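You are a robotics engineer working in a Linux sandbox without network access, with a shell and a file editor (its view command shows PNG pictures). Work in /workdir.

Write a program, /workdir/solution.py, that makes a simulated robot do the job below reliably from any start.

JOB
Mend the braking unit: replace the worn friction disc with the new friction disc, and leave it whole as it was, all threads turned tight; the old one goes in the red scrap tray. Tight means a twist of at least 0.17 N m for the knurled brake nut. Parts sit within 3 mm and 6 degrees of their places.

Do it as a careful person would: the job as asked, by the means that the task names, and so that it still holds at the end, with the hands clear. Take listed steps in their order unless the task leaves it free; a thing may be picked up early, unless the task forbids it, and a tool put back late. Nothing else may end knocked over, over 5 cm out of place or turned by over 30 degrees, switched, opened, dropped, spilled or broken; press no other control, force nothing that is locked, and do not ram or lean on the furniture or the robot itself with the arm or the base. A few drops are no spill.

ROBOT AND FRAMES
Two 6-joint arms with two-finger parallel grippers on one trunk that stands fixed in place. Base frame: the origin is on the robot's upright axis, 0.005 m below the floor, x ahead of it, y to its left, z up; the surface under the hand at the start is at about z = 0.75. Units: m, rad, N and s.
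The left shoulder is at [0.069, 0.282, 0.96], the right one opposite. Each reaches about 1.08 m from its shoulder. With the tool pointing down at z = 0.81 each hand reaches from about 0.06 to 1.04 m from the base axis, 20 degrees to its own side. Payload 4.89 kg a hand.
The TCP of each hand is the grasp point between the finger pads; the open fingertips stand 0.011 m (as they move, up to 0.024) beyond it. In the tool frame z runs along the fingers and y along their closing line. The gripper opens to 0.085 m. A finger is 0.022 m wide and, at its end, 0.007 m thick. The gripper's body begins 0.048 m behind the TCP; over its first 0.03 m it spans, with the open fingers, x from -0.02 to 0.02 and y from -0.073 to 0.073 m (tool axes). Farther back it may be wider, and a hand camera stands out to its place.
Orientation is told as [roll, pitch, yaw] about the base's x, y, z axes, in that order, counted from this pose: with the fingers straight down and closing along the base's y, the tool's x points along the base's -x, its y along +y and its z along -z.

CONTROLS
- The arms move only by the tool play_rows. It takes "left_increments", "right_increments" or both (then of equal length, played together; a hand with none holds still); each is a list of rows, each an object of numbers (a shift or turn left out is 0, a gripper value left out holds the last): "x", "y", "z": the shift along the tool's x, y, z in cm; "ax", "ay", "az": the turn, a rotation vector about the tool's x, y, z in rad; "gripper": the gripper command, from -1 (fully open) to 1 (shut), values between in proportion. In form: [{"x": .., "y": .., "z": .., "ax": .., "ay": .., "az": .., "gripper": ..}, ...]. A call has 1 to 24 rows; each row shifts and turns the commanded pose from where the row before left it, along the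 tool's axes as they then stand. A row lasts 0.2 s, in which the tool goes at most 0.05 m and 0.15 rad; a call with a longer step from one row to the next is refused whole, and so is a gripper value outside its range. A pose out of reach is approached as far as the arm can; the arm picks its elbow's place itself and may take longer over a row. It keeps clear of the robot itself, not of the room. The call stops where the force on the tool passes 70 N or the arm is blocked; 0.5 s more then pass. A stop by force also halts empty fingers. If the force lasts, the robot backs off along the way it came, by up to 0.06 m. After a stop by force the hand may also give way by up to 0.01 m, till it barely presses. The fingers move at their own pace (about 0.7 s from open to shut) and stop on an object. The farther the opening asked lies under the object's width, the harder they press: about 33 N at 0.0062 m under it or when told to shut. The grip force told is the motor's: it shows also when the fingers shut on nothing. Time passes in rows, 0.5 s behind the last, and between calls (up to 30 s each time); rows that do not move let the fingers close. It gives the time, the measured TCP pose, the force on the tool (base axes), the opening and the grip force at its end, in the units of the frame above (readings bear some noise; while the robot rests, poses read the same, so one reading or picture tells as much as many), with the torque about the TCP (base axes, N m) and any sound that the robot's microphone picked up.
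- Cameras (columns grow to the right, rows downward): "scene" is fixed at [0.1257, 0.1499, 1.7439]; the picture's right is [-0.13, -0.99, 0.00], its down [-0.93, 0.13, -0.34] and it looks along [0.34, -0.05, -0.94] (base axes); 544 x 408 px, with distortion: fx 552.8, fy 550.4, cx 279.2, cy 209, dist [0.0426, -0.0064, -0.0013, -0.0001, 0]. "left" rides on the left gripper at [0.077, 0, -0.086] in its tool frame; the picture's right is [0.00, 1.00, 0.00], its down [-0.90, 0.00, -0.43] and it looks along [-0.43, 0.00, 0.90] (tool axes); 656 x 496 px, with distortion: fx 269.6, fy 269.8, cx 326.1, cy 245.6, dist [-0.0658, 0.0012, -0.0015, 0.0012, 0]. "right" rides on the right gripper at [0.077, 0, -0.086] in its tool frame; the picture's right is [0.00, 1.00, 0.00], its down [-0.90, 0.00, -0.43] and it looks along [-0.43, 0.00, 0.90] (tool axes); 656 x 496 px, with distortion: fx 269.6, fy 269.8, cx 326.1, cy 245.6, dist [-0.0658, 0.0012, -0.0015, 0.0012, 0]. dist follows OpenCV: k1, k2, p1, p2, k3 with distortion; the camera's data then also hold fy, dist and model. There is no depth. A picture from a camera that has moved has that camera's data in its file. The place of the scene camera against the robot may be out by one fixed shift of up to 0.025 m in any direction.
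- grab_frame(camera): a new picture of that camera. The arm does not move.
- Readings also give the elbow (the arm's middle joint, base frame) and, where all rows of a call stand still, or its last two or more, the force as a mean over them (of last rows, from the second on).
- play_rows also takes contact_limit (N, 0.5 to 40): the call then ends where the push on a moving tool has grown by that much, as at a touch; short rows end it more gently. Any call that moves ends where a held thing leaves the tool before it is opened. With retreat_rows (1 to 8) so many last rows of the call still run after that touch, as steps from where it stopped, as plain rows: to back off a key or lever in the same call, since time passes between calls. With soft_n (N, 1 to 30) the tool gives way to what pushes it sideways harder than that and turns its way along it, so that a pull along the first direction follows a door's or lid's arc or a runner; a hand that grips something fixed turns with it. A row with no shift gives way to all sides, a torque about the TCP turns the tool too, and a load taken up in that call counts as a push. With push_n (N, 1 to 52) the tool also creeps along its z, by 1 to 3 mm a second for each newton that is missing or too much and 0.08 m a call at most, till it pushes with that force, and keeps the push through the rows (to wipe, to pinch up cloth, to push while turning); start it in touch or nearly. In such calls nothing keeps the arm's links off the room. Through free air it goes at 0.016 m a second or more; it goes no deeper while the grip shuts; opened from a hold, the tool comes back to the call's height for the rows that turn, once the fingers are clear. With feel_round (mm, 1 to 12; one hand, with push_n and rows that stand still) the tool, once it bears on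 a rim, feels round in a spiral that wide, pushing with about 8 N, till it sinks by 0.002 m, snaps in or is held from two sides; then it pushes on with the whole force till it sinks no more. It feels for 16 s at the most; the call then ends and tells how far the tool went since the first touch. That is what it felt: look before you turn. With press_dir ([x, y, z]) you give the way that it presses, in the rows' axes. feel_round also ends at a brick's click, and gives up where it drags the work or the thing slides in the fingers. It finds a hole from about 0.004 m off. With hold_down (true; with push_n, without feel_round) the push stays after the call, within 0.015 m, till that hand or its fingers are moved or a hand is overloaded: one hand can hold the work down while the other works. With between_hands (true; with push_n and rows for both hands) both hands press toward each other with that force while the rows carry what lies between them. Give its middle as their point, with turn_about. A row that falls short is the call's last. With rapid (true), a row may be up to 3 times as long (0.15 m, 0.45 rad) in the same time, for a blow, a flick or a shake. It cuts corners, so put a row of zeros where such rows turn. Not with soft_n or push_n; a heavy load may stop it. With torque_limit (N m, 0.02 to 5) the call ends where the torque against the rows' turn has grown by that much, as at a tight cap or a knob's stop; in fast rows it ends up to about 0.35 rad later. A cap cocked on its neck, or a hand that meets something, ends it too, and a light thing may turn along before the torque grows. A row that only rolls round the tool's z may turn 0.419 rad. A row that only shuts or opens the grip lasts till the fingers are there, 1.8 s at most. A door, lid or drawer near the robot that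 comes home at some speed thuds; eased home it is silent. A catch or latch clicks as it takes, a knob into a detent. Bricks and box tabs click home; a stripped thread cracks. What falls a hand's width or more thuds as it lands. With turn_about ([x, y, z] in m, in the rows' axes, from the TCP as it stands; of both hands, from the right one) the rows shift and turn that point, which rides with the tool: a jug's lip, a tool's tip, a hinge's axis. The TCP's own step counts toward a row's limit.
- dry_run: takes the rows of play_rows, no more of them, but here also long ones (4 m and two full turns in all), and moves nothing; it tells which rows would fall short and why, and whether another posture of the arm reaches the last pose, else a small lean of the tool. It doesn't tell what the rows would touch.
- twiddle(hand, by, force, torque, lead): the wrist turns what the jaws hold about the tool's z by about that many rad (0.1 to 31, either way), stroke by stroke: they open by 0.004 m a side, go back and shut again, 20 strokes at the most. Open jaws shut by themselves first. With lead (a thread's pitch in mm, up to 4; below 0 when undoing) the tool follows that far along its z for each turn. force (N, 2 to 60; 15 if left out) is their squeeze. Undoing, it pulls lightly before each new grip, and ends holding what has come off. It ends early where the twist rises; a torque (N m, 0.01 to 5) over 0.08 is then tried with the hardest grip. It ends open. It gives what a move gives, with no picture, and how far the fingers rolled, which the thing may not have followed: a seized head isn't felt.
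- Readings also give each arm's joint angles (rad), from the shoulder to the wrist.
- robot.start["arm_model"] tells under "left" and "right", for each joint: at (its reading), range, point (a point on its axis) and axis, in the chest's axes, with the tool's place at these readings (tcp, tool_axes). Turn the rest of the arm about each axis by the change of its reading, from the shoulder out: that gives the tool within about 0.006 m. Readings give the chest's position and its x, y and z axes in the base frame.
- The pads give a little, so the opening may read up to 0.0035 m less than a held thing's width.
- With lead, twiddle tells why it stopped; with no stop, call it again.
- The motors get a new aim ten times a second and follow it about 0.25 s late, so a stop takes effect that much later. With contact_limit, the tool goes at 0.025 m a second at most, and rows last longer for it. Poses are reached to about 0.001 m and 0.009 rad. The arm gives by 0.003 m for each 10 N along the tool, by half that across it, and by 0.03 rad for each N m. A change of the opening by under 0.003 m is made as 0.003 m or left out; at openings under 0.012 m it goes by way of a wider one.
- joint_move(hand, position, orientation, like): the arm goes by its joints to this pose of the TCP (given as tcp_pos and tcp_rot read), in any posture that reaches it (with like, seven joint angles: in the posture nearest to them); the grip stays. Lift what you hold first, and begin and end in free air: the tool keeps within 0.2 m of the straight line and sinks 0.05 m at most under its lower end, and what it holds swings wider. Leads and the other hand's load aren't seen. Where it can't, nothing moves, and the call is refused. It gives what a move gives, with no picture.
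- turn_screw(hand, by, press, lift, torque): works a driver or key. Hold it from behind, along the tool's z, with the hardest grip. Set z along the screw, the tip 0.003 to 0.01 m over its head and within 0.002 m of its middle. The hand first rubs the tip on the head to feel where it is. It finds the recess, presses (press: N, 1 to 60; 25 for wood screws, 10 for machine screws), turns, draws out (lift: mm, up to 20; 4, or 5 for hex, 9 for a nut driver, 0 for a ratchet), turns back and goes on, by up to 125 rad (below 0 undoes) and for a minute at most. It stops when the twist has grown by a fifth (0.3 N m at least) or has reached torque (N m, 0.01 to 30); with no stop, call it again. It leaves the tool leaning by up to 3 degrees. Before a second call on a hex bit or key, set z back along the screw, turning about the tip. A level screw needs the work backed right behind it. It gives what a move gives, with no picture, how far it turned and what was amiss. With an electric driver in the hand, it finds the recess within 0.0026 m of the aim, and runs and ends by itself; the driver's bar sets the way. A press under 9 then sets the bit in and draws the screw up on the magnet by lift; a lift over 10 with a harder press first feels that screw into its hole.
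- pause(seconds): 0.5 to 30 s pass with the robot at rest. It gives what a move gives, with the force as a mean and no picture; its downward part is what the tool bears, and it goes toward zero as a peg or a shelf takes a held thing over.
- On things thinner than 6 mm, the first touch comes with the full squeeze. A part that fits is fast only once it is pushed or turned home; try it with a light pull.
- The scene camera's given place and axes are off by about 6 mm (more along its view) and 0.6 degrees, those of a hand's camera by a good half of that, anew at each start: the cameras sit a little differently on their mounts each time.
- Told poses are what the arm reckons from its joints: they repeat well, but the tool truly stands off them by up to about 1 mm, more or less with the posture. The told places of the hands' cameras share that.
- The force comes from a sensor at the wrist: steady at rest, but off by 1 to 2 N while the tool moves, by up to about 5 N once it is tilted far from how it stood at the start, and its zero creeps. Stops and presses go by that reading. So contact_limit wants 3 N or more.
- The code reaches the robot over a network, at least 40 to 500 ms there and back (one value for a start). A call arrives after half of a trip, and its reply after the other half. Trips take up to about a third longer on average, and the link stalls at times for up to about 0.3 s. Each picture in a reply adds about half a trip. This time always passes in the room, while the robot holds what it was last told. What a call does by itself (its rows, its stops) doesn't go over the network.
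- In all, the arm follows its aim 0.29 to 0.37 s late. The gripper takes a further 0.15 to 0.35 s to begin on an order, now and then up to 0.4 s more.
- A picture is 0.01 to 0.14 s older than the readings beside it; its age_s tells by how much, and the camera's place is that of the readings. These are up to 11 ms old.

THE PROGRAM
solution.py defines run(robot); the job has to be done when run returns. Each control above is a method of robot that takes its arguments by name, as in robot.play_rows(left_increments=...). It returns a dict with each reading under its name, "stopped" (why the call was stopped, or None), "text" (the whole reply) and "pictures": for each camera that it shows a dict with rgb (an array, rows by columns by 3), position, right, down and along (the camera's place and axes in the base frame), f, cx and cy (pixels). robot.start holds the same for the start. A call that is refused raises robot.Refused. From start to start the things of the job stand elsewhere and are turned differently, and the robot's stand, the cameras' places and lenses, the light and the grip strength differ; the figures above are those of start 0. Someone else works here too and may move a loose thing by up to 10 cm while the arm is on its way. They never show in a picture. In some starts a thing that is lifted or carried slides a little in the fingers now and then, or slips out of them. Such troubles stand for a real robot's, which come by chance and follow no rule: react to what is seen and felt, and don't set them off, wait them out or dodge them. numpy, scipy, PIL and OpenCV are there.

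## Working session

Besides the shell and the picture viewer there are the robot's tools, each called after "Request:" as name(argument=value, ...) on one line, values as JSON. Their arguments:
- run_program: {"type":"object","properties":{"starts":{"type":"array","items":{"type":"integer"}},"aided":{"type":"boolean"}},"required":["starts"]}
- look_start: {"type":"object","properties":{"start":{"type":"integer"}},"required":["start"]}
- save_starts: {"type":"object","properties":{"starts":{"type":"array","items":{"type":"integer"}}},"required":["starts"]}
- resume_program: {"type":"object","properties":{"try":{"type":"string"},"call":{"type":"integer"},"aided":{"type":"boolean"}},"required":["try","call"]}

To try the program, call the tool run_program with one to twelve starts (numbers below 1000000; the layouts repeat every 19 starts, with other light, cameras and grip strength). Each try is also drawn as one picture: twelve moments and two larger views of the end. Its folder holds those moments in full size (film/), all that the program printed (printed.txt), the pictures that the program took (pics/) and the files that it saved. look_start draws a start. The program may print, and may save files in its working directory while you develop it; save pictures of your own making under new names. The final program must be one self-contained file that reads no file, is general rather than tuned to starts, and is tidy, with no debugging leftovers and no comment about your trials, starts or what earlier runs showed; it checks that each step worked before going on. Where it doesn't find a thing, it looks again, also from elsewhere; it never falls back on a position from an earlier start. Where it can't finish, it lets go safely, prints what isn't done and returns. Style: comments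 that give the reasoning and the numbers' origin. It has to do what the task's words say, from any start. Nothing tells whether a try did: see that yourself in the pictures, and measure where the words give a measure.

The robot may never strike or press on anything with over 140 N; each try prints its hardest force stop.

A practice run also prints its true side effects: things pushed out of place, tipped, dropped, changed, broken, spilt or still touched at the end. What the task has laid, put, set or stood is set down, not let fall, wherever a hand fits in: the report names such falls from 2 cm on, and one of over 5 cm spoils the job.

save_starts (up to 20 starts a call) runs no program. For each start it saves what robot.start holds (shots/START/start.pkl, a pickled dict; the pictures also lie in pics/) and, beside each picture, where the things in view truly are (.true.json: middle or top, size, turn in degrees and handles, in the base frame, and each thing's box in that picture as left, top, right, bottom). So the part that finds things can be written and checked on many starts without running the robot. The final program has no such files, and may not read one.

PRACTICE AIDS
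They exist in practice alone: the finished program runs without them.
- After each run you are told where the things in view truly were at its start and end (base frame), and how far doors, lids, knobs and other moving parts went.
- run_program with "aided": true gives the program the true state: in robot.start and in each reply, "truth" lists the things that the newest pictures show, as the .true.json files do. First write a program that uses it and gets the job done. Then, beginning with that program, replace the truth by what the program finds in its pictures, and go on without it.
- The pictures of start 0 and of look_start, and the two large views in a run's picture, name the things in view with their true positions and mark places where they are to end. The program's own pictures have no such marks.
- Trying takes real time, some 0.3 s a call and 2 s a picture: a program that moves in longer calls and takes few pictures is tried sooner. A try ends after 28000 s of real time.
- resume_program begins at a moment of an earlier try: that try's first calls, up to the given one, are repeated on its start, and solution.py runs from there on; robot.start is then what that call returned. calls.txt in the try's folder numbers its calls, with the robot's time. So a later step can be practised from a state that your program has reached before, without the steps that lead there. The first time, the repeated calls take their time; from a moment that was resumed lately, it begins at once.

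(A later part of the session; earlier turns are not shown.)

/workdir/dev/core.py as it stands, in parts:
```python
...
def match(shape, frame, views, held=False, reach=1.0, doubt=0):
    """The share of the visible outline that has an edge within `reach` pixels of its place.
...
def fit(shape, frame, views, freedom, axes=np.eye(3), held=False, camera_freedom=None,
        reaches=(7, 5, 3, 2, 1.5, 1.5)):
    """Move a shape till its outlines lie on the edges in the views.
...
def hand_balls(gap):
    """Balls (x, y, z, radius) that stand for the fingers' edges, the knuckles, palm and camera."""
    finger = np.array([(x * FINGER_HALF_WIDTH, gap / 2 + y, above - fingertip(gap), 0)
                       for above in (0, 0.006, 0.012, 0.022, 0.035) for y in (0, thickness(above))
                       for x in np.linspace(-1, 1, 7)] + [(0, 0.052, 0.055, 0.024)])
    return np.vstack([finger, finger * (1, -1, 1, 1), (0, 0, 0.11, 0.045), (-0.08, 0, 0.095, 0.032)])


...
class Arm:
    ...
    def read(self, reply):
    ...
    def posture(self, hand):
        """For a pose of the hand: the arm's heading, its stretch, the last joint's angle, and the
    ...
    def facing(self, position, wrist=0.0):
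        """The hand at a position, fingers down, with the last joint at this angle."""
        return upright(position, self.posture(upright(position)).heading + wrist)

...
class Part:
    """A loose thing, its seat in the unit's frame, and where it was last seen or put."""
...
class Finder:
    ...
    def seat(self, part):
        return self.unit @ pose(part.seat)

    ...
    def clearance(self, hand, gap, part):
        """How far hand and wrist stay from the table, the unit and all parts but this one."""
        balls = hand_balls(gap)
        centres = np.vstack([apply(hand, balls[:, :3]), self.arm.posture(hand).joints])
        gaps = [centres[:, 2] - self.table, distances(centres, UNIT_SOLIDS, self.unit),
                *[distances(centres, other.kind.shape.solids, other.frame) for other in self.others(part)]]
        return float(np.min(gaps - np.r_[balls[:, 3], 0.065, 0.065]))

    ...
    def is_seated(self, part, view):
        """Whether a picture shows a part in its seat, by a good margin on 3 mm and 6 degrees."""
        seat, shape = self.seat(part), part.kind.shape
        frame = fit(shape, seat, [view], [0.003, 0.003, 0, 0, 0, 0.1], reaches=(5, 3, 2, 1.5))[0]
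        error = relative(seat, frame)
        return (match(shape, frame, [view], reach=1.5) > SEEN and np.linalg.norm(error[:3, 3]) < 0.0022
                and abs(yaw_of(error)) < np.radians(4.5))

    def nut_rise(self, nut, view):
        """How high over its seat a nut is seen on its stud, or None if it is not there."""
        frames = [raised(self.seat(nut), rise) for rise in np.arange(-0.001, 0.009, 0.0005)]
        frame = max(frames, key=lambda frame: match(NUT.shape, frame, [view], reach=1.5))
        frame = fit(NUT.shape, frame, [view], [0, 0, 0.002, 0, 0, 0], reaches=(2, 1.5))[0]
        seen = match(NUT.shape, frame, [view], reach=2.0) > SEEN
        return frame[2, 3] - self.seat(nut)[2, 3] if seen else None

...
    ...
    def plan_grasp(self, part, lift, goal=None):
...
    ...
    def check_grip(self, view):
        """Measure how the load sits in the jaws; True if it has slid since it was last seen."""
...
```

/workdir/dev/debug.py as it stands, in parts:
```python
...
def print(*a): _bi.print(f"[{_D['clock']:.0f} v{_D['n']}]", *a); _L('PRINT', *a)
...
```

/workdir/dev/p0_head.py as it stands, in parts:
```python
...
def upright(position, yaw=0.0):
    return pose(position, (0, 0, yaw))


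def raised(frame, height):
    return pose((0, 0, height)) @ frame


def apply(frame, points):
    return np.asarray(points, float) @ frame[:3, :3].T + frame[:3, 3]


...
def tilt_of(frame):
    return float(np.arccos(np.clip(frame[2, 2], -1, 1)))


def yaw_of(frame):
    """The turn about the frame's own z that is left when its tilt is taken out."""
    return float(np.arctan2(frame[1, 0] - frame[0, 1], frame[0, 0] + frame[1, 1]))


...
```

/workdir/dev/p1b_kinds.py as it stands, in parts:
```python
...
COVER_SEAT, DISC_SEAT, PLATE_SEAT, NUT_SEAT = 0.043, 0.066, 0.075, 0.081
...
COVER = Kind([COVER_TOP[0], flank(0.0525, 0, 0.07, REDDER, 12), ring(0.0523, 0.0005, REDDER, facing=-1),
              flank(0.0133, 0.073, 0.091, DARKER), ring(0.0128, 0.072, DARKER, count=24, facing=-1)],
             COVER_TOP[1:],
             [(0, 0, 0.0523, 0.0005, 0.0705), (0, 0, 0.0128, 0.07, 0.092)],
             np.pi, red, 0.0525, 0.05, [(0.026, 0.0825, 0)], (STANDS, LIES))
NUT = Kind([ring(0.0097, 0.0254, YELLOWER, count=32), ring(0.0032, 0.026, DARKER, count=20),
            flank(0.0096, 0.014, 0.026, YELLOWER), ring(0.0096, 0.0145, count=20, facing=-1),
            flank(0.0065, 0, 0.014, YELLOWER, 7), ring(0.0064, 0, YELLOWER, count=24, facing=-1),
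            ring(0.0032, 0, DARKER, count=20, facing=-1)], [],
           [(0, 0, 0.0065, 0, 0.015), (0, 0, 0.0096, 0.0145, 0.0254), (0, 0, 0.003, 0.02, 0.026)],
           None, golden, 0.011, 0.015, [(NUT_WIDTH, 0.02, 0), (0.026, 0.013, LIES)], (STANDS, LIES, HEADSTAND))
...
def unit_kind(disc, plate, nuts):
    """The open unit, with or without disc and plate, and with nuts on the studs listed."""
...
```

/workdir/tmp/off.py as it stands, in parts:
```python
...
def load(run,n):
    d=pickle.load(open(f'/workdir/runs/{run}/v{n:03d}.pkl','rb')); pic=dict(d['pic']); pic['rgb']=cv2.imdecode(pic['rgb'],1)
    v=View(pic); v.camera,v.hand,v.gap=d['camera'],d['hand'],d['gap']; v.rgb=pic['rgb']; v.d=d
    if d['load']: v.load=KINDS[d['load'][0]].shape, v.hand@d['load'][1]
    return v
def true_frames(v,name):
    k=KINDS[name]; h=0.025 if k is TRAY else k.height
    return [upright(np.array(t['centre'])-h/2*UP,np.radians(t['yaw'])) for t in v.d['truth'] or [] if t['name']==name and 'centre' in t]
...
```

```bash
        """Guesses at where a part is, from pairs of high pictures all round the unit.

        The search for the tray begins on the right hand's side, any other on the left hand's.
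        """
        height = self.table + SURVEY_HEIGHT
        over_unit, side = self.arm.facing((*self.unit[:2, 3], height)), -1 if part is self.tray else 1
        posts = [] if part.frame is None else [(*part.frame[:2, 3], height)]
        posts += [apply(over_unit, (ahead, side * aside, 0)) for ahead, aside in
                  ((0.03, 0.28), (0.03, -0.28), (-0.15, 0), (0.22, 0.2), (0.22, -0.2), (-0.1, 0.5), (-0.1, -0.5))]
        for post, wrist in product(posts, (0, 1.3)):
            centre = self.arm.within_reach(self.arm.facing(post))
            views = [self.look_from(apply(centre, (0, aside, 0)), wrist) for aside in (-0.06, 0.06)]
            yield from self.search(part, views, centre, 0.45)

    def inspect(self, part, guess):
        """Look for a part at and round a guess, from two sides; True if it was found.

        Turning the wrist swings the camera by 0.11 m, which gives heights to a millimetre.
        """
        for _ in range(3):
            over = *apply(guess, part.kind.middle)[:2], self.travel_height()
            side = np.copysign(0.8, self.arm.wrist)
            views = self.close_views = [self.look_from(over, wrist) for wrist in (side, -side)]
            frame = refine(part.kind, guess, views, loose=True)
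            if (not is_seen(part.kind, frame, views) or tilt_of(relative(guess, frame)) > 0.15
                    or np.linalg.norm(apply(frame - guess, part.kind.middle)) > 0.008):
                frame = next(iter(self.search(part, views, guess, 0.2)), None)
            if frame is None:
                return False
            part.frame = frame
            if flat_distance(frame, guess) < 0.04 and over[2] < self.travel_height() + 0.02:
                return True
            guess = frame
        return False

    def locate(self, part):
        """Find a loose part: where it was last, else round there, else all about the unit."""
        self.arm.jaws(LOOKING_GAP)
        guesses = chain([] if part.frame is None else [part.frame], self.survey(part))
        if not any(self.inspect(part, guess) for guess in guesses):
            raise Mishap(f"{part.name} is not to be seen")

    # ---- room on the table

    def look_over_table(self, asides=(0,)):
        over_unit = self.arm.facing((*self.unit[:2, 3], self.table + SURVEY_HEIGHT))
        self.overviews = [self.look_from(apply(over_unit, (-0.06, aside, 0))) for aside in asides]

    def free_spots(self, part):
        """Places on bare table near the unit, in easy reach, with room for part and hand."""
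        step = 0.004
        grid = level_grid(self.unit[:3, 3], self.table, 0.5, step)

        def away_from(place):
            return np.linalg.norm(grid[..., :2] - place[:2], axis=2)

        from_unit = away_from(self.unit[:3, 3])
        known = from_unit < 0.105
        for view in self.overviews:
            # Bare table is smooth, and has the hue of what mostly surrounds the unit.
            colours, shown = view.plan(grid)
            table = np.median(colours[shown & (from_unit > 0.1) & (from_unit < 0.17)], axis=0)
            hue = np.linalg.norm(shares(colours) - shares(table), axis=2)
            light = colours.sum(2) / table.sum()
            rough = cv2.morphologyEx(light, cv2.MORPH_GRADIENT, np.ones((3, 3), np.uint8))
            known |= shown & (hue < 0.04) & (light > 0.5) & (rough < 0.14)

        allowed = (from_unit > 0.165) & (np.abs(away_from(self.arm.base) - 0.6) < 0.26)
        for other in self.others(part):
            if other not in self.fitted:
                # The camera stands out 0.11 m from the hand, low enough to meet the cover.
                apart = max(0.14 * (self.cover in (part, other)), other.kind.radius + part.kind.radius + 0.04)
                allowed &= away_from(other.frame[:3, 3]) > apart
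                known |= away_from(other.frame[:3, 3]) < other.kind.radius + 0.02
        room = cv2.distanceTransform(np.pad(known, 1).astype(np.uint8), cv2.DIST_L2, 5)[1:-1, 1:-1] * step
        allowed &= room > max(part.kind.radius + 0.025, 0.05)
        # Unknown things and the table's edge are best kept beyond the camera's sweep as well.
        cost = np.where(allowed, from_unit + 3 * np.maximum(0.11 - room, 0), np.inf)
        while np.isfinite(cost.min()):
            spot = grid[np.unravel_index(cost.argmin(), cost.shape)]
            cost[away_from(spot) < 0.03] = np.inf
            yield spot

E
sed -i 's/        self.name, self.kind, self.seat, self.frame = name, kind, seat, None/        self.name, self.kind, self.seat = name, kind, seat\n        self.frame, self.handled = None, False/' dev/p4_find.py
cat > dev/p5_handle.py <<'E'

# --------------------------------------------------------------------------------------- handling

OPENING = 0.014     # the open jaws pass a part by 7 mm a side

# Where a pad may bear on a part: from the pad's middle line, and from the fingertip.  The pad's
# corners serve a leaning hand, whose lowest edge has to stay off the part's shoulder.
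PAD_PLACES = [(0, 0.01), (0, 0.007), (0, 0.0035),
              *[(side * x, z) for x, z in ((0.0055, 0.0055), (0.004, 0.0025), (0.007, 0.003), (0.0085, 0.002))
                for side in (-1, 1)]]

# Angles between fingers and a part's axis: first those at which the part can be stood up from the
# grasp, then those at which it can be laid down.
LEANS = [rest + side * lean for rest in (STANDS, LIES) for lean in np.arange(0, MOST_LEAN, np.pi / 48)
         for side in ((-1, 1) if rest and lean else (1,))]


class Handler(Finder):
    """Takes parts up, sets them down and lowers them into their seats."""

    def __init__(self, robot):
        super().__init__(robot)
        self.blocked = []           # the last grasps that met something unseen

    def grasps(self, part, grip, lean):
        """The hand's poses in a part's frame for a grip and a lean, each with its pad's depth."""
        width, height, slope = grip
        level = np.arctan2(part.frame[2, 1], part.frame[2, 0] + 1e-3)   # the jaws close level at this turn
        fingers = hand_balls(width + 0.005)
        for (x, z), side in product(PAD_PLACES, (-1, 1) if lean else (1,)):
            grasp = (pose(height * UP, (slope, 0, 0)) @ pose(turn=(0, side * lean, 0))
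                     @ pose((-x, 0, fingertip(width) - z)))
            gaps = distances(apply(grasp, fingers[:, :3]), part.kind.shape.solids, np.eye(4)) - fingers[:, 3]
            if gaps.min() > 0.0018:
                for turn in level + np.arange(24) * np.pi / 12:
                    yield upright((0, 0, 0), turn) @ grasp, z - abs(x) / 2

    def was_blocked(self, hand):
        return any(flat_distance(hand, other) < 0.02 and abs(hand[:3, 1] @ other[:3, 1]) > 0.85
                   for other in self.blocked)

    def plan_grasp(self, part, lift, goal=None):
        """The least leaning grasp with which the arm can lift a part, and set it on a goal.

        Gives the hand's pose in the part's frame, and the part's width there.
        """
        arm = self.arm
        ends = [part.frame] if goal is None or tilt_of(part.frame) > 0.3 else [part.frame, goal]
        for grip, lean in product(part.kind.grips, LEANS):
            choices = []
            for grasp, depth in self.grasps(part, grip, lean):
                hands = [end @ grasp for end in ends]
                if all(tilt_of(hand) < MOST_LEAN and arm.reaches(hand) and arm.reaches(raised(hand, max(lift, 0.03)))
                       for hand in hands) and not self.was_blocked(hands[0]):
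                    room = min(self.clearance(hand, grip[0] + OPENING, part) for hand in hands)
                    effort = max(abs(arm.posture(hand).wrist) + 3 * tilt_of(hand) for hand in hands)
                    if room > 0.0015:
                        choices.append((min(room, 0.01) + 1.5 * depth - 0.002 * effort, grasp))
            if choices:
                return max(choices, key=lambda choice: choice[0])[1], grip[0]
        self.blocked = []
        raise Mishap(f"the fingers cannot get at {part.name}")

    def clear_of(self, part, hand):
        """A hand's pose raised till the fingertips, 26 mm under the TCP at most, are over a part."""
        return self.at_height(hand, part.kind.extent(part.frame)[1] + 0.036)

    def pick(self, part, lift, goal=None):
        """Take a part from where it was just seen, and lift it."""
        arm, shape = self.arm, part.kind.shape
        grasp, width = self.plan_grasp(part, lift, goal)
        arm.jaws(width + OPENING)
        self.travel(self.clear_of(part, part.frame @ grasp))
        if part not in self.fitted:
            view = arm.look()
            frame = fit(shape, part.frame, [*self.close_views, view], [0.002, 0.002, 0.001, 0, 0, 0],
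                        reaches=(5, 3, 2, 1.5))[0]
            if match(shape, frame, [view], reach=2.5) < 0.45:
                raise Mishap(f"{part.name} has been moved")
            part.frame = frame
        hand = part.frame @ grasp
        if arm.feel(hand[:3, 3] - arm.aim[:3, 3], 8) and arm.hand[2, 3] > hand[2, 3] + 0.003:
            self.blocked = [*self.blocked[-1:], hand]
            raise Mishap(f"the fingers met something beside {part.name}")

        arm.jaws(0)
        part.handled = True
        if abs(arm.gap - width) > 0.003:
            arm.jaws(width + OPENING)
            raise Mishap(f"the jaws missed {part.name}")
        # The jaws centre the part along their line; in the other ways it stays where it was.
        arm.load, arm.grip = part, pose(relative(arm.hand, hand)[:3, 3] * (1, 0, 1)) @ np.linalg.inv(grasp)
        self.fitted.discard(part)
        # The cover is a push fit; the unit's weight of some 40 N holds against that pull.
        if arm.feel(lift * UP, 36 if part is self.cover else 20):
            arm.jaws(width + OPENING)
            raise Mishap(f"{part.name} catches on something")

    def check_grip(self, view):
        """Measure how the load sits in the jaws; True if it has slid since it was last seen."""
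        kind = self.arm.load.kind
        expected, axes = view.hand @ self.arm.grip, view.hand[:3, :3]
        spin = 0.03 if kind.period else 0
        frame = fit(kind.shape, expected, [view], [0.002, 0.001, 0, 0, 0, spin], axes, held=True,
                    reaches=(4, 3, 2, 1.5))[0]
        slid = (match(kind.shape, frame, [view], held=True) < SEEN
                or np.linalg.norm(frame[:3, 3] - expected[:3, 3]) > 0.0015)
        if slid:
            frame = fit(kind.shape, expected, [view], [0.005, 0.0005, 0.005, 0.01, 0.2, spin], axes, held=True,
                        reaches=(14, 10, 7, 5, 3, 2, 1.5))[0]
        if match(kind.shape, frame, [view], held=True) > SEEN:
            self.arm.grip = relative(view.hand, frame)
        return slid

    def hand_for(self, frame):
        """The hand's pose that gives its load this pose."""
        return frame @ np.linalg.inv(self.arm.grip)

    def let_go(self):
        arm, part = self.arm, self.arm.load
        arm.jaws(arm.gap + OPENING)
        arm.move(self.clear_of(part, arm.aim), 0.02, settle=True)

    def placing(self, spots):
        """The hand's pose that sets its load down on the first of some spots that will do.

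        The load is stood up if the grasp allows it.  Else it is laid with its top toward the
        shoulder, where a leaning hand can take it anew, turn it by half a turn and stand it up.
        """
        arm, part = self.arm, self.arm.load

        def fits(hand):
            return (arm.reaches(hand) and arm.reaches(raised(hand, 0.03))
                    and self.clearance(hand, arm.gap + OPENING, part) > -0.001)

        for rest, spot in product((STANDS, LIES, tilt_of(arm.grip)), spots):
            lean = pose(turn=tipping(arm.grip, rest))
            held = lean @ arm.grip
            under = np.r_[apply(held, part.kind.middle)[:2], part.kind.extent(held)[0]]
            hands = [hand for hand in (arm.facing(spot, yaw) @ pose(-under) @ lean
                                       for yaw in np.arange(24) * np.pi / 12) if fits(hand)]
            if hands and rest != LIES:
                return min(hands, key=lambda hand: abs(arm.posture(hand).wrist))
            # A little off the arm's heading, as the last joint stops short of half a turn.
            next_grasp = arm.facing(spot + 0.04 * UP, 0.3) @ pose(turn=(0, -0.8, 0)) @ upright((0, 0, 0), np.pi)
            if hands and fits(next_grasp):
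                return max(hands, key=lambda hand: (hand @ arm.grip)[:3, 2] @ next_grasp[:3, 2])
        raise Mishap(f"there is no room to set {part.name} down")

    def set_down(self, spots):
        """Lower the load on to one of some spots till it bears there, and let go."""
        arm = self.arm
        hand = self.placing(spots)
        self.travel(raised(hand, 0.03))
        if self.check_grip(arm.look()):
            hand = self.placing(spots)
            self.travel(raised(hand, 0.03))
        for force in (4, 6):        # a first stop in mid-air may be the force reading's noise
            touched = arm.feel((hand[2, 3] - 0.012 - arm.aim[2, 3]) * UP, force, fine=0.02)
            if arm.hand[2, 3] < hand[2, 3] + 0.003:
                break
        if not touched or arm.hand[2, 3] > hand[2, 3] + 0.012:
            self.overviews = []
            raise Mishap(f"the place for {arm.load.name} is not clear")
        self.let_go()

    def park(self):
        """Set the load down on a free spot; if none is known, look over the table for one."""
        spots = list(self.free_spots(self.arm.load))
        if len(spots) < 3:
            self.look_over_table((-0.15, 0.15))
            spots += self.free_spots(self.arm.load)
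        self.set_down(spots)

    def fetch(self, part, lift, goal=None):
        """Take up a loose part squarely by its top, standing it up or bringing it nearer first."""
        arm = self.arm
        for _ in range(5):
            self.locate(part)
            if tilt_of(part.frame) > 0.5:
                self.look_over_table()
            self.pick(part, lift, goal)
            width, height, _ = part.kind.grips[0]
            # The wrist spins a nut, which therefore has to lie on the hand's axis.
            lean, offset = (0.02, 0.0015) if part.kind is NUT else (0.25, 0.01)
            if (tilt_of(arm.grip) < lean and abs(apply(arm.grip, height * UP)[0]) < offset
                    and abs(arm.gap - width) < 0.003):
                return
            self.park()
        raise Mishap(f"{part.name} cannot be gripped squarely")

    def lower_on(self, part, rest, clear, turn):
        """Lower the load over its seat, till its foot stands `rest` over that.

        `clear` is the height from which it is aimed, just over what it has to slip on to, and
        `turn` its turn against the seat.
        """
        arm = self.arm

        def target(height, nudge=0.0):
            return self.hand_for(raised(self.seat(part), height) @ upright((0, 0, 0), turn + nudge))

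        # The pointed studs and shaft guide a part from 2 mm off, but hardly turn it.
        for nudge in (0, 0, 0.05, -0.05, 0.1, -0.1) if part is self.new else (0, 0, 0):
            self.travel(target(clear))
            view = arm.look()
            if self.check_grip(view) and (part.kind is NUT or not arm.reaches(target(clear))):
                raise Mishap(f"{part.name} has slid in the fingers")
            self.sight_unit(view)
            self.travel(target(clear, nudge))
            for force in (5, 9):
                arm.feel((target(rest)[2, 3] - 0.004 - arm.aim[2, 3]) * UP, force, fine=0.03)
                excess = arm.hand[2, 3] - target(rest)[2, 3]
                if abs(excess) < 0.002:
                    return
                if excess < 0:
                    break
            arm.move(raised(arm.aim, clear - rest - excess), 0.01)
        raise Mishap(f"{part.name} does not go on")

E
cat > dev/p6_job.py <<'E'

# ---------------------------------------------------------------------------------------- the job

TIGHT = 0.17                # N m, from the task
TWIST_WANTED = 0.21         # over that by three times the torque reading's noise
STROKE = 2 * WRIST_SWING
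STROKE_RISE = STROKE / (2 * np.pi) * PITCH
COVER_PROUD = 0.0012        # the cover stops so far short of its seat till it is pressed
TRIES = 6


class Job(Handler):
    """The steps of the job.  Each begins by looking, so that it can be taken again after a mishap."""

    # ---- the threads

    def turning_height(self):
        """The TCP's height at which the fingertips sweep 3 mm over the plate's collar."""
        return self.table + PLATE_SEAT + PLATE.height + 0.003 + fingertip(NUT_WIDTH)

    def straddle(self, nut, wrist):
        """Bring the open fingers down beside a nut on its stud."""
        arm = self.arm
        grasp = arm.facing((*self.seat(nut)[:2, 3], self.turning_height()), wrist)
        arm.play(arm.jaw_rows(NUT_WIDTH + 0.011) + arm.roll_rows(wrist - arm.wrist))
        self.travel(raised(grasp, 0.02))
        if arm.feel(grasp[:3, 3] - arm.aim[:3, 3], 8):
            raise Mishap(f"the fingers met something beside {nut.name}")

    def leave_studs(self):
        """Rise from a stud, gently at first, and unwind the wrist."""
        arm = self.arm
        arm.move(raised(arm.aim, 0.004 if arm.load else 0.02), 0.02)
        arm.move(self.at_height(arm.aim, self.travel_height()), 0.02)
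        arm.play(arm.roll_rows(-arm.wrist))

    def regrip(self, wrist):
        """Open by 5 mm a side, swing the wrist back to this angle and shut again."""
        arm = self.arm
        swing = arm.roll_rows(wrist - arm.wrist, self.turning_height() - arm.aim[2, 3])
        arm.play(arm.jaw_rows(NUT_WIDTH + 0.01) + swing + arm.jaw_rows(0))

    def turn_nut(self, nut, angle, step=0.4, **options):
        """Turn the gripped nut, following its thread; True if the twist ended the stroke."""
        arm = self.arm
        if abs(arm.gap - NUT_WIDTH) > 0.003:
            raise Mishap(f"the jaws have lost {nut.name}")
        return arm.play(arm.roll_rows(angle, angle / (2 * np.pi) * PITCH, step), rapid=step > 0.15, **options)

    def unscrew(self, nut, rise):
        """Undo a nut in strokes of the wrist till a light pull lifts it off the stud."""
        arm = self.arm
        self.straddle(nut, -WRIST_SWING)
        arm.jaws(0)
        self.fitted.discard(nut)
        nut.handled = True
        while rise < THREAD + 3 * STROKE_RISE:
            self.turn_nut(nut, STROKE)
            rise += STROKE_RISE
            if rise > THREAD:
                before, nut.frame = arm.aim, raised(self.seat(nut), min(rise, THREAD + STROKE_RISE))
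                if not arm.feel(0.006 * UP, 6, fine=0.006):
                    arm.load, arm.grip = nut, pose((nut.frame[2, 3] - before[2, 3]) * UP)
                    return
                arm.move(before)
            self.regrip(-WRIST_SWING)
        raise Mishap(f"{nut.name} has not come off")

    def start_thread(self, nut):
        """Set the held nut on its stud and turn it under a light push till it cannot be lifted."""
        arm = self.arm
        clear = STUD_TOP - NUT_SEAT + 0.004
        self.travel(arm.within_reach(arm.facing((*self.seat(nut)[:2, 3], self.travel_height()), arm.wrist)))
        for _ in range(3):
            arm.play(arm.roll_rows(WRIST_SWING - arm.wrist))
            self.lower_on(nut, THREAD, clear, yaw_of(nut.frame) - yaw_of(self.unit))
            arm.move(raised(arm.aim, -0.0012))      # the arm's give makes that a push of 4 N
            self.turn_nut(nut, -STROKE, torque_limit=0.12)
            arm.move(raised(arm.aim, 0.0012))
            before = arm.aim
            if arm.feel(0.005 * UP, 5, fine=0.005):
                arm.load = None
                arm.move(before)
                return
        raise Mishap(f"the thread of {nut.name} does not catch")

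    def run_down(self, nut, rise):
        """Spin a started nut down: fast while there is thread to spare, then slowly to its stop."""
        while rise > -0.002:
            self.regrip(WRIST_SWING)
            if self.turn_nut(nut, -STROKE, 0.4 if rise > 1.5 * STROKE_RISE else 0.14, torque_limit=0.1):
                if rise > 0.0025:
                    raise Mishap(f"{nut.name} jams on its thread")
                return
            rise -= STROKE_RISE
        raise Mishap(f"{nut.name} does not come to a stop")

    def tighten(self, nut):
        """Turn on in small steps till the wrist, at rest, bears the twist wanted; give that twist.

        The twist grows by about 0.6 N m a radian, so a step adds 0.03 N m.  The second highest
        reading counts, so that one noisy reading cannot pass a loose nut.
        """
        arm = self.arm
        readings = [0.0, 0.0]
        for _ in range(3):
            arm.play(arm.jaw_rows(NUT_WIDTH + 0.01) + arm.roll_rows(max(-1.0 - arm.wrist, 0)) + [{"x": 0.0}] * 4)
            zero = arm.twist
            arm.jaws(0)
            for _ in range(14):
                self.turn_nut(nut, -0.05, 0.1)
                readings = sorted(readings + [arm.twist - zero])
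                if readings[-2] >= TWIST_WANTED:
                    return readings[-2]
        return readings[-2]

    # ---- taking apart

    def clear_the_way(self):
        """Draw the right hand back in front of its shoulder: the left needs its room at the tray."""
        self.idle_arm.move(upright(self.idle_arm.base + (0.34, -0.12, 0.22), yaw_of(self.idle_arm.aim)))

    def take_off(self, part, lift, goal=None):
        """Take a part out of its seat, or from wherever a mishap has left it."""
        if self.is_seated(part, self.locate_unit()) or part in self.fitted:
            self.fitted.add(part)
            part.frame = self.seat(part)
        else:
            self.locate(part)
        if goal is not None:        # it will come there turned as the arm turns on the way
            swing = yaw_of(self.arm.facing(goal)) - yaw_of(self.arm.facing(part.frame[:3, 3]))
            goal = upright(goal, yaw_of(part.frame) + swing)
        self.pick(part, lift, goal)

    def remove(self, part, top):
        """Lift a part over things that reach up to `top`, and park it."""
        self.look_over_table()
        self.take_off(part, top + 0.008 - part.seat[2])
        self.park()

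    def find_nuts(self):
        """The cover looks the same both ways round; the nuts tell which way the unit stands."""
        view = self.locate_unit()
        turned = [self.unit @ upright((0, 0, 0), turn) for turn in (0, np.pi)]
        scores = [np.mean([match(NUT.shape, unit @ pose(nut.seat), [view], reach=2.0) for nut in self.nuts])
                  for unit in turned]
        if max(scores) < SEEN:
            raise Mishap("the three nuts are not to be seen")
        if scores[1] > scores[0]:
            self.unit, self.cover.frame = turned[1], self.cover.frame @ upright((0, 0, 0), np.pi)

    def remove_nut(self, nut):
        self.look_over_table()
        rise = self.nut_rise(nut, self.locate_unit())
        if rise is None and nut not in self.fitted:
            self.locate(nut)
            self.pick(nut, 0.012)
        else:
            self.unscrew(nut, 0 if nut in self.fitted else rise)
            self.leave_studs()
        self.park()

    def tray_spot(self):
        return np.array([*self.tray.frame[:2, 3], self.table + TRAY_FLOOR])

    def scrap_worn_disc(self):
        arm, tray = self.arm, self.tray
        self.locate(tray)
        self.take_off(self.worn, 0.04, self.tray_spot())
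        while tilt_of(arm.grip) > MOST_LEAN:
            self.park()
            self.take_off(self.worn, 0.04, self.tray_spot())
        hand = self.placing([self.tray_spot()])
        self.travel(self.at_height(hand, self.travel_height(hand)))
        zone = (*tray.frame[:2, 3], self.table), 0.25, (0,)
        tray.frame = next(iter(detect(TRAY, [arm.look()], [zone], yaw_of(tray.frame), loose=False)), tray.frame)
        self.set_down([self.tray_spot()])

        self.locate(self.worn)
        x, y, z = apply(relative(tray.frame, self.worn.frame), WORN_DISC.middle)
        if max(abs(x), abs(y)) > 0.04 or z > 0.02 or match(TRAY.shape, tray.frame, self.close_views, reach=4.0) < SEEN:
            raise Mishap("the worn disc is not in the tray")

    # ---- putting together

    def install(self, part, top, rest=0.0):
        """Put a part into its seat, over things that reach up to `top`."""
        arm, clear = self.arm, top + 0.005 - part.seat[2]
        if not self.is_seated(part, self.locate_unit()):
            self.fetch(part, *((0.012, None) if part is self.new else (clear, self.seat(part))))
            # Cover and plate go back turned as they were; the new disc fits in six turns.
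            turns = np.arange(6) * part.kind.period if part is self.new else [0.0]
            hands = [self.hand_for(raised(self.seat(part), clear) @ upright((0, 0, 0), turn)) for turn in turns]
            efforts = [abs(arm.posture(hand).wrist) + 10 * (not arm.reaches(hand)) for hand in hands]
            self.lower_on(part, rest, clear, turns[np.argmin(efforts)])
            self.let_go()
            arm.jaws(LOOKING_GAP)
            if not self.is_seated(part, self.look_from((*self.unit[:2, 3], self.travel_height()))):
                raise Mishap(f"{part.name} does not sit right")
        self.fitted.add(part)

    def install_nut(self, nut):
        arm = self.arm
        rise = self.nut_rise(nut, self.locate_unit())
        if rise is None:
            self.fetch(nut, 0.012)
        elif rise > 0.0015:         # left loose or jammed on the stud by an earlier go
            self.unscrew(nut, rise)
        if arm.load:
            self.start_thread(nut)
            rise = THREAD - STROKE_RISE
        else:
            self.straddle(nut, WRIST_SWING)
        self.run_down(nut, rise)
        twist = self.tighten(nut)
        arm.jaws(NUT_WIDTH + 0.011)
        self.leave_studs()
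        rise = self.nut_rise(nut, self.locate_unit())
        if rise is None or rise > 0.0015 or twist < TIGHT + 0.015:
            raise Mishap(f"{nut.name} is not down and tight ({twist:.2f} N m)")
        self.fitted.add(nut)
        print(f"{nut.name} is down and holds {twist:.2f} N m")

    def press_cover(self):
        """Press the cover till it snaps home.  Push fits take 45 N at most; a step adds under 10 N."""
        arm = self.arm
        self.locate_unit()
        self.touch_knob()
        start, zero = arm.aim, arm.push
        for _ in range(10):
            arm.move(raised(arm.aim, -0.003))
            if "snap" in arm.text or arm.push - zero > 46:
                break
        home, push = "snap" in arm.text or self.height_over_knob() < COVER_PROUD / 3, arm.push - zero
        arm.move(raised(start, 0.016), 0.01)
        if not home:
            raise Mishap("the cover does not go home")
        print(f"the cover is home, pressed with {push:.0f} N")

    # ---- the whole

    def withdraw(self):
        self.arm.move(self.at_height(self.arm.aim, self.table + SURVEY_HEIGHT))

    def rise(self):
        """Feel the way up to the travel height; False if something holds the hand back."""
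        arm = self.arm
        shift = self.at_height(arm.aim, self.travel_height(arm.aim))[:3, 3] - arm.aim[:3, 3]
        return shift[2] < 0.002 or not arm.feel(shift, 15)

    def free_hand(self):
        """After a mishap: set down what is still held, and rise clear with open jaws."""
        arm = self.arm
        if arm.load and self.rise():
            self.park()
        arm.jaws(min(arm.gap + 0.012, FULL_GAP))
        self.rise()

    def attempt(self, title, action):
        """Take a step, again and again if need be; True once it has worked."""
        for count in range(TRIES):
            try:
                if count:
                    self.free_hand()
                action()
                return True
            except (Mishap, self.robot.Refused) as mishap:
                print(f"{title}: {mishap}")
        return False

    def steps(self):
        nut_top = NUT_SEAT + NUT.height
        return [("clear the way", self.clear_the_way),
                ("find the unit", self.calibrate),
                ("find the new disc", partial(self.locate, self.new)),
                ("find the scrap tray", partial(self.locate, self.tray)),
                ("take the cover off", partial(self.remove, self.cover, nut_top)),
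                ("find the nuts", self.find_nuts),
                *[(f"undo {nut.name}", partial(self.remove_nut, nut)) for nut in self.nuts],
                ("take the pressure plate off", partial(self.remove, self.plate, STUD_TOP)),
                ("put the worn disc in the scrap tray", self.scrap_worn_disc),
                ("fit the new disc", partial(self.install, self.new, STUD_TOP)),
                ("fit the pressure plate", partial(self.install, self.plate, STUD_TOP)),
                *[(f"fit and tighten {nut.name}", partial(self.install_nut, nut)) for nut in self.nuts],
                ("fit the cover", partial(self.install, self.cover, nut_top, COVER_PROUD)),
                ("press the cover home", self.press_cover),
                ("take the hand away", self.withdraw)]

    def run(self):
        steps = self.steps()
        while steps and self.attempt(*steps[0]):
            steps.pop(0)
        if steps:
            print("Not done: " + "; ".join(title for title, _ in steps))
            self.attempt("let go", self.free_hand)
            self.attempt("take the hand away", self.withdraw)
        else:
            print("Done: the new disc is in, the nuts are tight, the cover is on, the worn disc is in the tray.")


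def run(robot):
    Job(robot).run()
E
python3 - <<'E'
def sub(path, old, new, count=1):
    s=open(path).read(); assert old in s, (path, old); open(path,'w').write(s.replace(old,new,count))
sub('/workdir/dev/p6_job.py','''    # ---- the threads
''','''    def __init__(self, robot):
        super().__init__(robot)
        self.idle_arm = Arm(robot, "right")

    # ---- the threads
''')
sub('/workdir/dev/p1b_kinds.py','STUD_TOP = 0.090\n','STUD_TOP = 0.090\nNUT_WIDTH = 0.020\n')
sub('/workdir/dev/p1b_kinds.py','[(0.02, 0.02, 0),','[(NUT_WIDTH, 0.02, 0),')
sub('/workdir/dev/p0_head.py','from contextlib import suppress\n','')
sub('/workdir/build.sh','dev/p4_job.py','dev/p4_find.py dev/p5_handle.py dev/p6_job.py')
E
mv dev/p4_job.py dev/old/p4_job_b.py
cat > dev/debug.py <<'E'


# ======== development wrapper (not part of the final program)
import pickle as _pk, time as _tm, functools as _ft, builtins as _bi, traceback as _tb
np.set_printoptions(precision=4, suppress=True, linewidth=200)
_D = dict(n=0, truth=[], clock=0, t0=_tm.time(), job=None, hook=None, last=None)
_log = open('log.txt', 'w')
def _L(*a): _bi.print(f"[{_D['clock']:.0f}]", *a, file=_log, flush=True)
def print(*a): _bi.print(f"[{_D['clock']:.0f} v{_D['n']}]", *a); _L('PRINT', *a)
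def _f(fr): return None if fr is None else f"{fr[:3,3]} y{np.degrees(yaw_of(fr)):.1f} t{np.degrees(tilt_of(fr)):.1f}"
_NAMES = {id(COVER): 'red brake cover', id(NUT): 'knurled brake nut', id(PLATE): 'pressure plate', id(NEW_DISC): 'new friction disc', id(WORN_DISC): 'worn friction disc', id(TRAY): 'red scrap tray'}
def _err(kind, fr):
    if fr is None: return ''
    name = _NAMES.get(id(kind), 'braking unit'); h = 0.09 if name == 'braking unit' else 0.025 if kind is TRAY else kind.height
    c = apply(fr, (0, 0, h / 2)); ts = [t for t in _D['truth'] or [] if t['name'] == name and 'centre' in t]
    if not ts: return ''
    t = min(ts, key=lambda t: np.linalg.norm(c - t['centre'])); per = np.pi if kind is None else kind.period or 1e-6
    return f"ERR {np.round((c - t['centre']) * 1000, 1)} yaw {np.degrees(wrap(yaw_of(fr) - np.radians(t['yaw']), per)):.1f} truetilt {t['tilt']}"
class _Rob:
    def __init__(s, r): s.r = r; s.start = r.start; s.Refused = r.Refused
    def grab_frame(s, camera):
        d = s.r.grab_frame(camera=camera); _D['truth'] = d.get('truth'); _D['pic'] = d['pictures'][camera]; return d
    def __getattr__(s, n):
        def raw(**k):
            d = getattr(s.r, n)(**k); _D['clock'] = d['clock']; _D['last'] = d
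            ex = [l[:150] for l in d['text'].split('\n') if not l.startswith(('left_', 'right_', 'chest', 'clock', 'left joints', 'right joints'))]
            _L('   .', n, {a: (len(b) if isinstance(b, list) else b) for a, b in k.items()}, d['left_tcp_pos'], d['left_tcp_rot'], 'F', d['left_ft_force'], 'Tz', d['left_torque'][2], 'gap', d['left_finger_gap'], d['left_grasp_force'], 'q6', d['left_joint angles'][-1], ex or '')
            j = _D['job']
            if j and j.arm.load and d.get('truth'):
                h = pose(d['left_tcp_pos'], Rotation.from_euler('xyz', d['left_tcp_rot']).as_rotvec()); old = _D['truth']; _D['truth'] = d['truth']
                _L('   . held', _err(j.arm.load.kind, h @ j.arm.grip)); _D['truth'] = old
            return d
        return (lambda **k: _D['hook'](raw, k)) if _D['hook'] else raw
def _wrap(cls, name, after):
    f = getattr(cls, name)
    def g(self, *a, **k):
        r = f(self, *a, **k); after(self, r, *a); return r
    setattr(cls, name, g)
def _look(arm, v):
    _D['n'] += 1; j = _D['job']; pic = dict(_D['pic']); pic['rgb'] = cv2.imencode('.png', np.asarray(pic['rgb'], np.uint8))[1]
    _pk.dump(dict(pic=pic, camera=v.camera, hand=v.hand, gap=v.gap, load=arm.load and (_NAMES[id(arm.load.kind)], arm.grip), truth=_D['truth'], clock=_D['clock'], unit=j.unit, table=j.table,
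                  fitted=[p.name for p in j.fitted], frames={p.name: p.frame for p in j.parts}), open(f"v{_D['n']:03d}.pkl", 'wb'))
    _L(f"  view v{_D['n']:03d}", [x.name for x in _tb.extract_stack() if x.name not in ('g', 'look', '_look', 'look_from', '<genexpr>', '<listcomp>')][-2:])
def _q(kind, fr, views, **k): return [round(match(kind.shape, fr, [v], **k), 2) for v in views]
_wrap(Arm, 'look', _look)
_wrap(Job, 'calibrate', lambda j, r: _L('calibrated', j.arm.correction[:3, 3], turn_of(j.arm.correction), 'table', round(j.table, 4), _err(COVER, j.cover.frame)))
_wrap(Job, 'inspect', lambda j, r, p, g: _L('inspect', p.name, r, *((_f(p.frame), _q(p.kind, p.frame, j.close_views), _err(p.kind, p.frame)) if r else ())))
_wrap(Job, 'search', lambda j, r, p, vs, *a: _L('search', p.name, [(_f(x), _q(p.kind, x, vs), _err(p.kind, x)) for x in r]))
_wrap(Job, 'sight_unit', lambda j, r, v: _L('unit', r, _f(j.unit), 'q', _q(j.unit_kind(), j.unit, [v]), _err(None, j.unit)))
_wrap(Job, 'check_grip', lambda j, r, v: _L('grip', j.arm.load.name, 'slid', r, _f(j.arm.grip), 'q', _q(j.arm.load.kind, v.hand @ j.arm.grip, [v], held=True), _err(j.arm.load.kind, v.hand @ j.arm.grip)))
_wrap(Job, 'plan_grasp', lambda j, r, p, *a: _L('grasp', p.name, _f(r[0]), r[1], 'hand', _f(p.frame @ r[0]), 'room', round(j.clearance(p.frame @ r[0], r[1] + OPENING, p), 4)))
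_wrap(Job, 'placing', lambda j, r, s: _L('placing', j.arm.load.name, len(s), 'hand', _f(r), 'part', _f(r @ j.arm.grip)))
_wrap(Job, 'nut_rise', lambda j, r, n, v: _L('rise', n.name, r and round(r * 1000, 2), _q(NUT, raised(j.seat(n), r or 0), [v], reach=2.0)))
_wrap(Job, 'is_seated', lambda j, r, p, v: _L('seated', p.name, r, _q(p.kind, j.seat(p), [v], reach=1.5), _err(p.kind, j.seat(p))))
_wrap(Job, 'attempt', lambda j, r, t, *a: _L('=== done' if r else '=== FAILED', t, 'real', round(_tm.time() - _D['t0'])))
def run(robot):
    j = _D['job'] = Job(_Rob(robot)); j.run()
E
./build.sh debug && python3 -m pyflakes dev/core.py; wc -l dev/core.py
```

```text
1573 dev/core.py
python3.13: No module named pyflakes
```

```bash
cd /workdir && cat > tmp/t7.py <<'E'
exec(open('/workdir/tmp/off.py').read())
import json,time
def mk(s):
    class R: start=pickle.load(open(f'/workdir/shots/{s}/start.pkl','rb'))
    T={}
    for ss in (s%19+19,s%19,s):
      for f in glob.glob(f'/workdir/shots/{ss}/pics/*.true.json'):
        for t in json.load(open(f))['things']:
            if 'centre' in t: T[t['name']]=t
    j=Job(R); u=T['braking unit']; j.table=u['foot_top_z'][0]; j.unit=upright((*u['centre'][:2],j.table),np.radians(u['yaw']))
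    for p in j.fitted: p.frame=j.seat(p)
    return j,T
if __name__=='__main__':
  for s in range(19):
    j,T=mk(s); out=[]
    def P(p,lift,goal=None):
        t=time.time()
        try:
            g,w=j.plan_grasp(p,lift,goal); h=p.frame@g
            out.append(f"{p.name[4:9]} lean{np.degrees(tilt_of(g)):.0f} w{w} tip{(apply(g,hand_balls(w)[:70,:3])[:,2].min())*1e3:.1f} q6{j.arm.posture(h).wrist:.1f} room{j.clearance(h,w+OPENING,p)*1e3:.0f} {time.time()-t:.1f}s")
        except Mishap as m: out.append(str(m))
    P(j.cover,0.072); j.cover.frame=None
    for n in j.nuts: n.frame=None
    P(j.plate,0.023); j.plate.frame=None
    if 'red scrap tray' in T:
        goal=np.array([*T['red scrap tray']['centre'][:2],j.table+0.004]); sw=yaw_of(j.arm.facing(goal))-yaw_of(j.arm.facing(j.unit[:3,3]))
        P(j.worn,0.04,upright(goal,yaw_of(j.unit)+sw))
    j.new.frame=upright((*T['new friction disc']['centre'][:2],j.table+0.008),np.radians(T['new friction disc']['yaw'])); P(j.new,0.012)
    print(s,' | '.join(out))
E
python3 tmp/t7.py
```

```text
0 cover lean0 w0.026 tip72.5 q6-0.1 room10 0.2s | press lean0 w0.042 tip9.0 q6-0.1 room10 0.1s | worn  lean0 w0.028 tip11.0 q6-0.1 room4 0.2s | new d lean0 w0.028 tip11.0 q60.1 room21 0.1s
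1 cover lean0 w0.026 tip72.5 q6-0.1 room10 0.2s | press lean0 w0.042 tip9.0 q6-0.4 room10 0.1s | worn  lean0 w0.028 tip11.0 q60.1 room5 0.2s | new d lean0 w0.028 tip11.0 q60.1 room21 0.1s
2 cover lean0 w0.026 tip72.5 q6-0.1 room10 0.2s | press lean0 w0.042 tip9.0 q60.1 room10 0.1s | worn  lean0 w0.028 tip11.0 q6-0.4 room5 0.2s | new d lean0 w0.028 tip11.0 q6-0.1 room21 0.1s
3 cover lean0 w0.026 tip72.5 q60.1 room10 0.2s | press lean0 w0.042 tip9.0 q6-0.2 room10 0.1s | worn  lean0 w0.028 tip11.0 q60.4 room4 0.2s | new d lean0 w0.028 tip11.0 q60.0 room21 0.1s
4 cover lean0 w0.026 tip72.5 q6-0.1 room10 0.2s | press lean0 w0.042 tip9.0 q60.1 room10 0.1s | worn  lean0 w0.028 tip11.0 q60.1 room4 0.2s | new d lean0 w0.028 tip11.0 q6-0.1 room21 0.1s
5 cover lean0 w0.026 tip72.5 q60.0 room10 0.2s | press lean0 w0.042 tip9.0 q6-0.5 room10 0.1s | worn  lean0 w0.028 tip11.0 q60.0 room4 0.2s | new d lean0 w0.028 tip11.0 q6-0.1 room21 0.1s
6 cover lean0 w0.026 tip72.5 q60.1 room10 0.2s | press lean0 w0.042 tip9.0 q60.1 room10 0.1s | worn  lean0 w0.028 tip11.0 q60.1 room4 0.2s | new d lean0 w0.028 tip11.0 q60.0 room21 0.1s
7 cover lean0 w0.026 tip72.5 q60.1 room10 0.2s | press lean0 w0.042 tip9.0 q6-0.2 room10 0.1s | worn  lean0 w0.028 tip11.0 q60.3 room5 0.2s | new d lean0 w0.028 tip11.0 q6-0.1 room21 0.1s
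8 cover lean0 w0.026 tip72.5 q6-0.1 room10 0.2s | press lean0 w0.042 tip9.0 q60.4 room10 0.1s | worn  lean0 w0.028 tip11.0 q6-0.1 room5 0.2s | new d lean45 w0.028 tip11.3 q6-0.2 room20 0.1s
9 cover lean0 w0.026 tip72.5 q6-0.1 room10 0.2s | press lean0 w0.042 tip9.0 q6-0.4 room10 0.1s | new d lean0 w0.028 tip11.0 q6-0.1 room21 0.1s
10 cover lean0 w0.026 tip72.5 q6-0.0 room10 0.2s | press lean0 w0.042 tip9.0 q6-0.3 room10 0.1s | worn  lean0 w0.028 tip11.0 q60.3 room4 0.2s | new d lean0 w0.028 tip11.0 q6-0.1 room21 0.1s
11 cover lean0 w0.026 tip72.5 q6-0.1 room10 0.2s | press lean0 w0.042 tip9.0 q60.4 room10 0.1s | worn  lean4 w0.028 tip11.2 q6-0.1 room5 0.1s | new d lean0 w0.028 tip11.0 q60.1 room21 0.1s
12 cover lean0 w0.026 tip72.5 q6-0.1 room10 0.2s | press lean0 w0.042 tip9.0 q6-0.1 room10 0.1s | new d lean0 w0.028 tip11.0 q60.1 room21 0.1s
13 cover lean0 w0.026 tip72.5 q60.0 room10 0.2s | press lean0 w0.042 tip9.0 q6-0.5 room10 0.1s | worn  lean0 w0.028 tip11.0 q60.0 room5 0.2s | new d lean0 w0.028 tip11.0 q6-0.1 room21 0.1s
14 cover lean0 w0.026 tip72.5 q6-0.1 room10 0.2s | press lean0 w0.042 tip9.0 q60.4 room10 0.1s | worn  lean0 w0.028 tip12.5 q60.2 room6 0.0s | new d lean0 w0.028 tip11.0 q6-0.0 room21 0.1s
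15 cover lean0 w0.026 tip72.5 q6-0.1 room10 0.2s | press lean0 w0.042 tip9.0 q6-0.4 room10 0.1s | worn  lean0 w0.028 tip11.0 q60.2 room4 0.2s | new d lean0 w0.028 tip11.0 q60.1 room21 0.1s
16 cover lean0 w0.026 tip72.5 q60.1 room10 0.2s | press lean0 w0.042 tip9.0 q60.1 room10 0.1s | worn  lean0 w0.028 tip11.0 q60.1 room4 0.2s | new d lean0 w0.028 tip11.0 q60.0 room21 0.1s
17 cover lean0 w0.026 tip72.5 q60.1 room10 0.2s | press lean0 w0.042 tip9.0 q6-0.2 room10 0.1s | worn  lean0 w0.028 tip11.0 q60.3 room5 0.2s | new d lean0 w0.028 tip11.0 q60.1 room21 0.1s
18 cover lean0 w0.026 tip72.5 q6-0.1 room10 0.2s | press lean0 w0.042 tip9.0 q6-0.4 room10 0.1s | worn  lean0 w0.028 tip11.0 q60.1 room4 0.2s | new d lean26 w0.028 tip11.6 q6-0.2 room21 0.1s
```

```bash
cd /workdir && cat > tmp/t8.py <<'E'
exec(open('/workdir/tmp/t7.py').read().split("if __name__")[0])
import re,collections
R=collections.defaultdict(list)
for run in sorted(glob.glob('/workdir/runs/012_*')):
    run=run.split('/')[-1]; s=int(run.split('start')[1]); j,T=mk(s)
    for n,who in re.findall(r"view v(\d+) (.*)",open(f'/workdir/runs/{run}/log.txt').read()):
        v=load(run,int(n)); d=v.d
        if d['unit'] is None: continue
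        j.unit,j.table=d['unit'],d['table']; j.fitted={p for p in j.parts if p.name.replace('the ','') in d['fitted']}
        j.arm.load=None
        if 'locate_unit' in who or 'lower_on' in who or "'install']" in who:
            k,h=(COVER,COVER_SEAT) if j.cover in j.fitted else (j.unit_kind(),0)
            f=fit(k.shape,raised(j.unit,h),[v],[0.003,0.003,0,0,0,0.02],reaches=(5,3,2,1.5))[0]
            R['unit '+str(len(j.fitted))+(' load '+d['load'][0] if d['load'] else '')].append(match(k.shape,f,[v]))
            if not d['load']:
                top=[p for p in (j.cover,j.plate,j.worn,j.new) if p in j.fitted][:1]
                for p in top:
                    if p is j.plate and len(j.fitted)>2: continue
                    R['seated '+p.name].append(match(p.kind.shape,j.seat(p),[v],reach=1.5)*(1 if j.is_seated(p,v) else -1))
                if j.cover not in j.fitted:
                    for p in (j.cover,j.plate,j.worn,j.new):
                        if p not in j.fitted and (p is j.cover or j.plate not in j.fitted) and (p is j.cover or p is j.plate or not j.fitted): R['NOT seated '+p.name].append(match(p.kind.shape,j.seat(p),[v],reach=1.5)*(-1 if j.is_seated(p,v) else 1))
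                    if j.plate in j.fitted:
                      for nut in j.nuts:
                        r=j.nut_rise(nut,v); q=match(NUT.shape,raised(j.seat(nut),r or 0),[v],reach=2)
                        there=any(np.linalg.norm(f[:3,3]-j.seat(nut)[:3,3])<0.005 for f in true_frames(v,'knurled brake nut'))
                        R['nut q %s'%there].append(q)
                        if there: R['nut rise'].append(99 if r is None else r*1e3)
        if d['load'] and ('set_down' in who or 'lower_on' in who):
            p=Part('x',KINDS[d['load'][0]]); j.arm.load,j.arm.grip=p,d['load'][1]; sl=j.check_grip(v)
            R['held '+d['load'][0]].append(match(p.kind.shape,v.hand@j.arm.grip,[v],held=True)*(-1 if sl else 1))
            if sl: print('slid',run,n,d['load'][0],f2(d['load'][1]),f2(j.arm.grip))
for k in sorted(R): x=np.sort(R[k]); print(k,len(x),'low',x[:5].round(2),'med',np.median(x).round(2),'high',x[-3:].round(2))
E
time python3 tmp/t8.py
```

```text
slid 012_start4 064 knurled brake nut [ 0.0001 -0.     -0.033 ] y-0.1 t0.1 [-0.0042 -0.0003 -0.0338] y-0.1 t11.1
NOT seated the cover 185 low [-0.99 -0.98 -0.98 -0.98 -0.98] med 0.02 high [0.08 0.08 0.08]
NOT seated the new disc 15 low [0.01 0.01 0.02 0.03 0.03] med 0.03 high [0.07 0.07 0.08]
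NOT seated the pressure plate 44 low [-0.37  0.19  0.21  0.22  0.23] med 0.33 high [0.42 0.45 0.47]
NOT seated the worn disc 15 low [0.05 0.05 0.09 0.11 0.12] med 0.13 high [0.23 0.26 0.27]
held knurled brake nut 46 low [-0.63  0.59  0.6   0.62  0.66] med 0.78 high [0.87 0.88 0.89]
held new friction disc 7 low [0.71 0.75 0.78 0.78 0.81] med 0.78 high [0.81 0.84 0.86]
held pressure plate 14 low [0.78 0.79 0.8  0.8  0.81] med 0.81 high [0.84 0.85 0.92]
held red brake cover 14 low [0.87 0.88 0.88 0.89 0.9 ] med 0.91 high [0.94 0.94 0.94]
held worn friction disc 9 low [0.83 0.86 0.87 0.87 0.88] med 0.88 high [0.91 0.92 0.93]
nut q False 308 low [0. 0. 0. 0. 0.] med 0.05 high [0.21 0.26 0.29]
nut q True 115 low [0.74 0.78 0.79 0.8  0.8 ] med 0.87 high [0.94 0.97 0.98]
nut rise 115 low [-1.44 -1.29 -1.06 -1.06 -1.05] med -0.18 high [0.87 1.01 1.05]
seated the cover 17 low [0.82 0.93 0.94 0.96 0.96] med 0.97 high [0.98 0.98 0.99]
seated the new disc 20 low [0.86 0.87 0.87 0.88 0.88] med 0.9 high [0.91 0.92 0.92]
seated the pressure plate 25 low [0.53 0.67 0.7  0.74 0.78] med 0.85 high [0.92 0.94 0.96]
seated the worn disc 9 low [0.95 0.97 0.97 0.97 0.97] med 0.97 high [0.98 0.99 0.99]
unit 0 15 low [0.8  0.82 0.82 0.83 0.84] med 0.9 high [0.91 0.92 0.93]
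unit 0 load new friction disc 7 low [0.83 0.89 0.9  0.92 0.92] med 0.92 high [0.92 0.95 0.95]
unit 1 29 low [0.76 0.8  0.83 0.83 0.84] med 0.9 high [0.92 0.93 0.93]
unit 1 load pressure plate 5 low [0.87 0.88 0.88 0.89 0.93] med 0.88 high [0.88 0.89 0.93]
unit 2 25 low [0.81 0.83 0.83 0.84 0.84] med 0.88 high [0.95 0.96 0.97]
unit 2 load knurled brake nut 5 low [0.77 0.77 0.77 0.82 0.88] med 0.77 high [0.77 0.82 0.88]
unit 3 20 low [0.8  0.81 0.83 0.84 0.86] med 0.9 high [0.95 0.97 0.97]
unit 3 load knurled brake nut 6 low [0.78 0.81 0.82 0.86 0.88] med 0.84 high [0.86 0.88 0.88]
unit 4 19 low [0.84 0.85 0.85 0.86 0.87] med 0.92 high [0.97 0.98 0.98]
unit 4 load knurled brake nut 7 low [0.79 0.81 0.82 0.82 0.83] med 0.82 high [0.83 0.87 0.88]
unit 5 77 low [0.17 0.17 0.18 0.19 0.19] med 0.27 high [0.96 0.96 0.97]
unit 5 load red brake cover 5 low [0.49 0.5  0.53 0.54 0.56] med 0.53 high [0.53 0.54 0.56]
unit 6 17 low [0.9  0.94 0.94 0.95 0.95] med 0.96 high [0.97 0.98 0.98]
real	0m17.795s
user	0m17.392s
sys	0m0.441s
```

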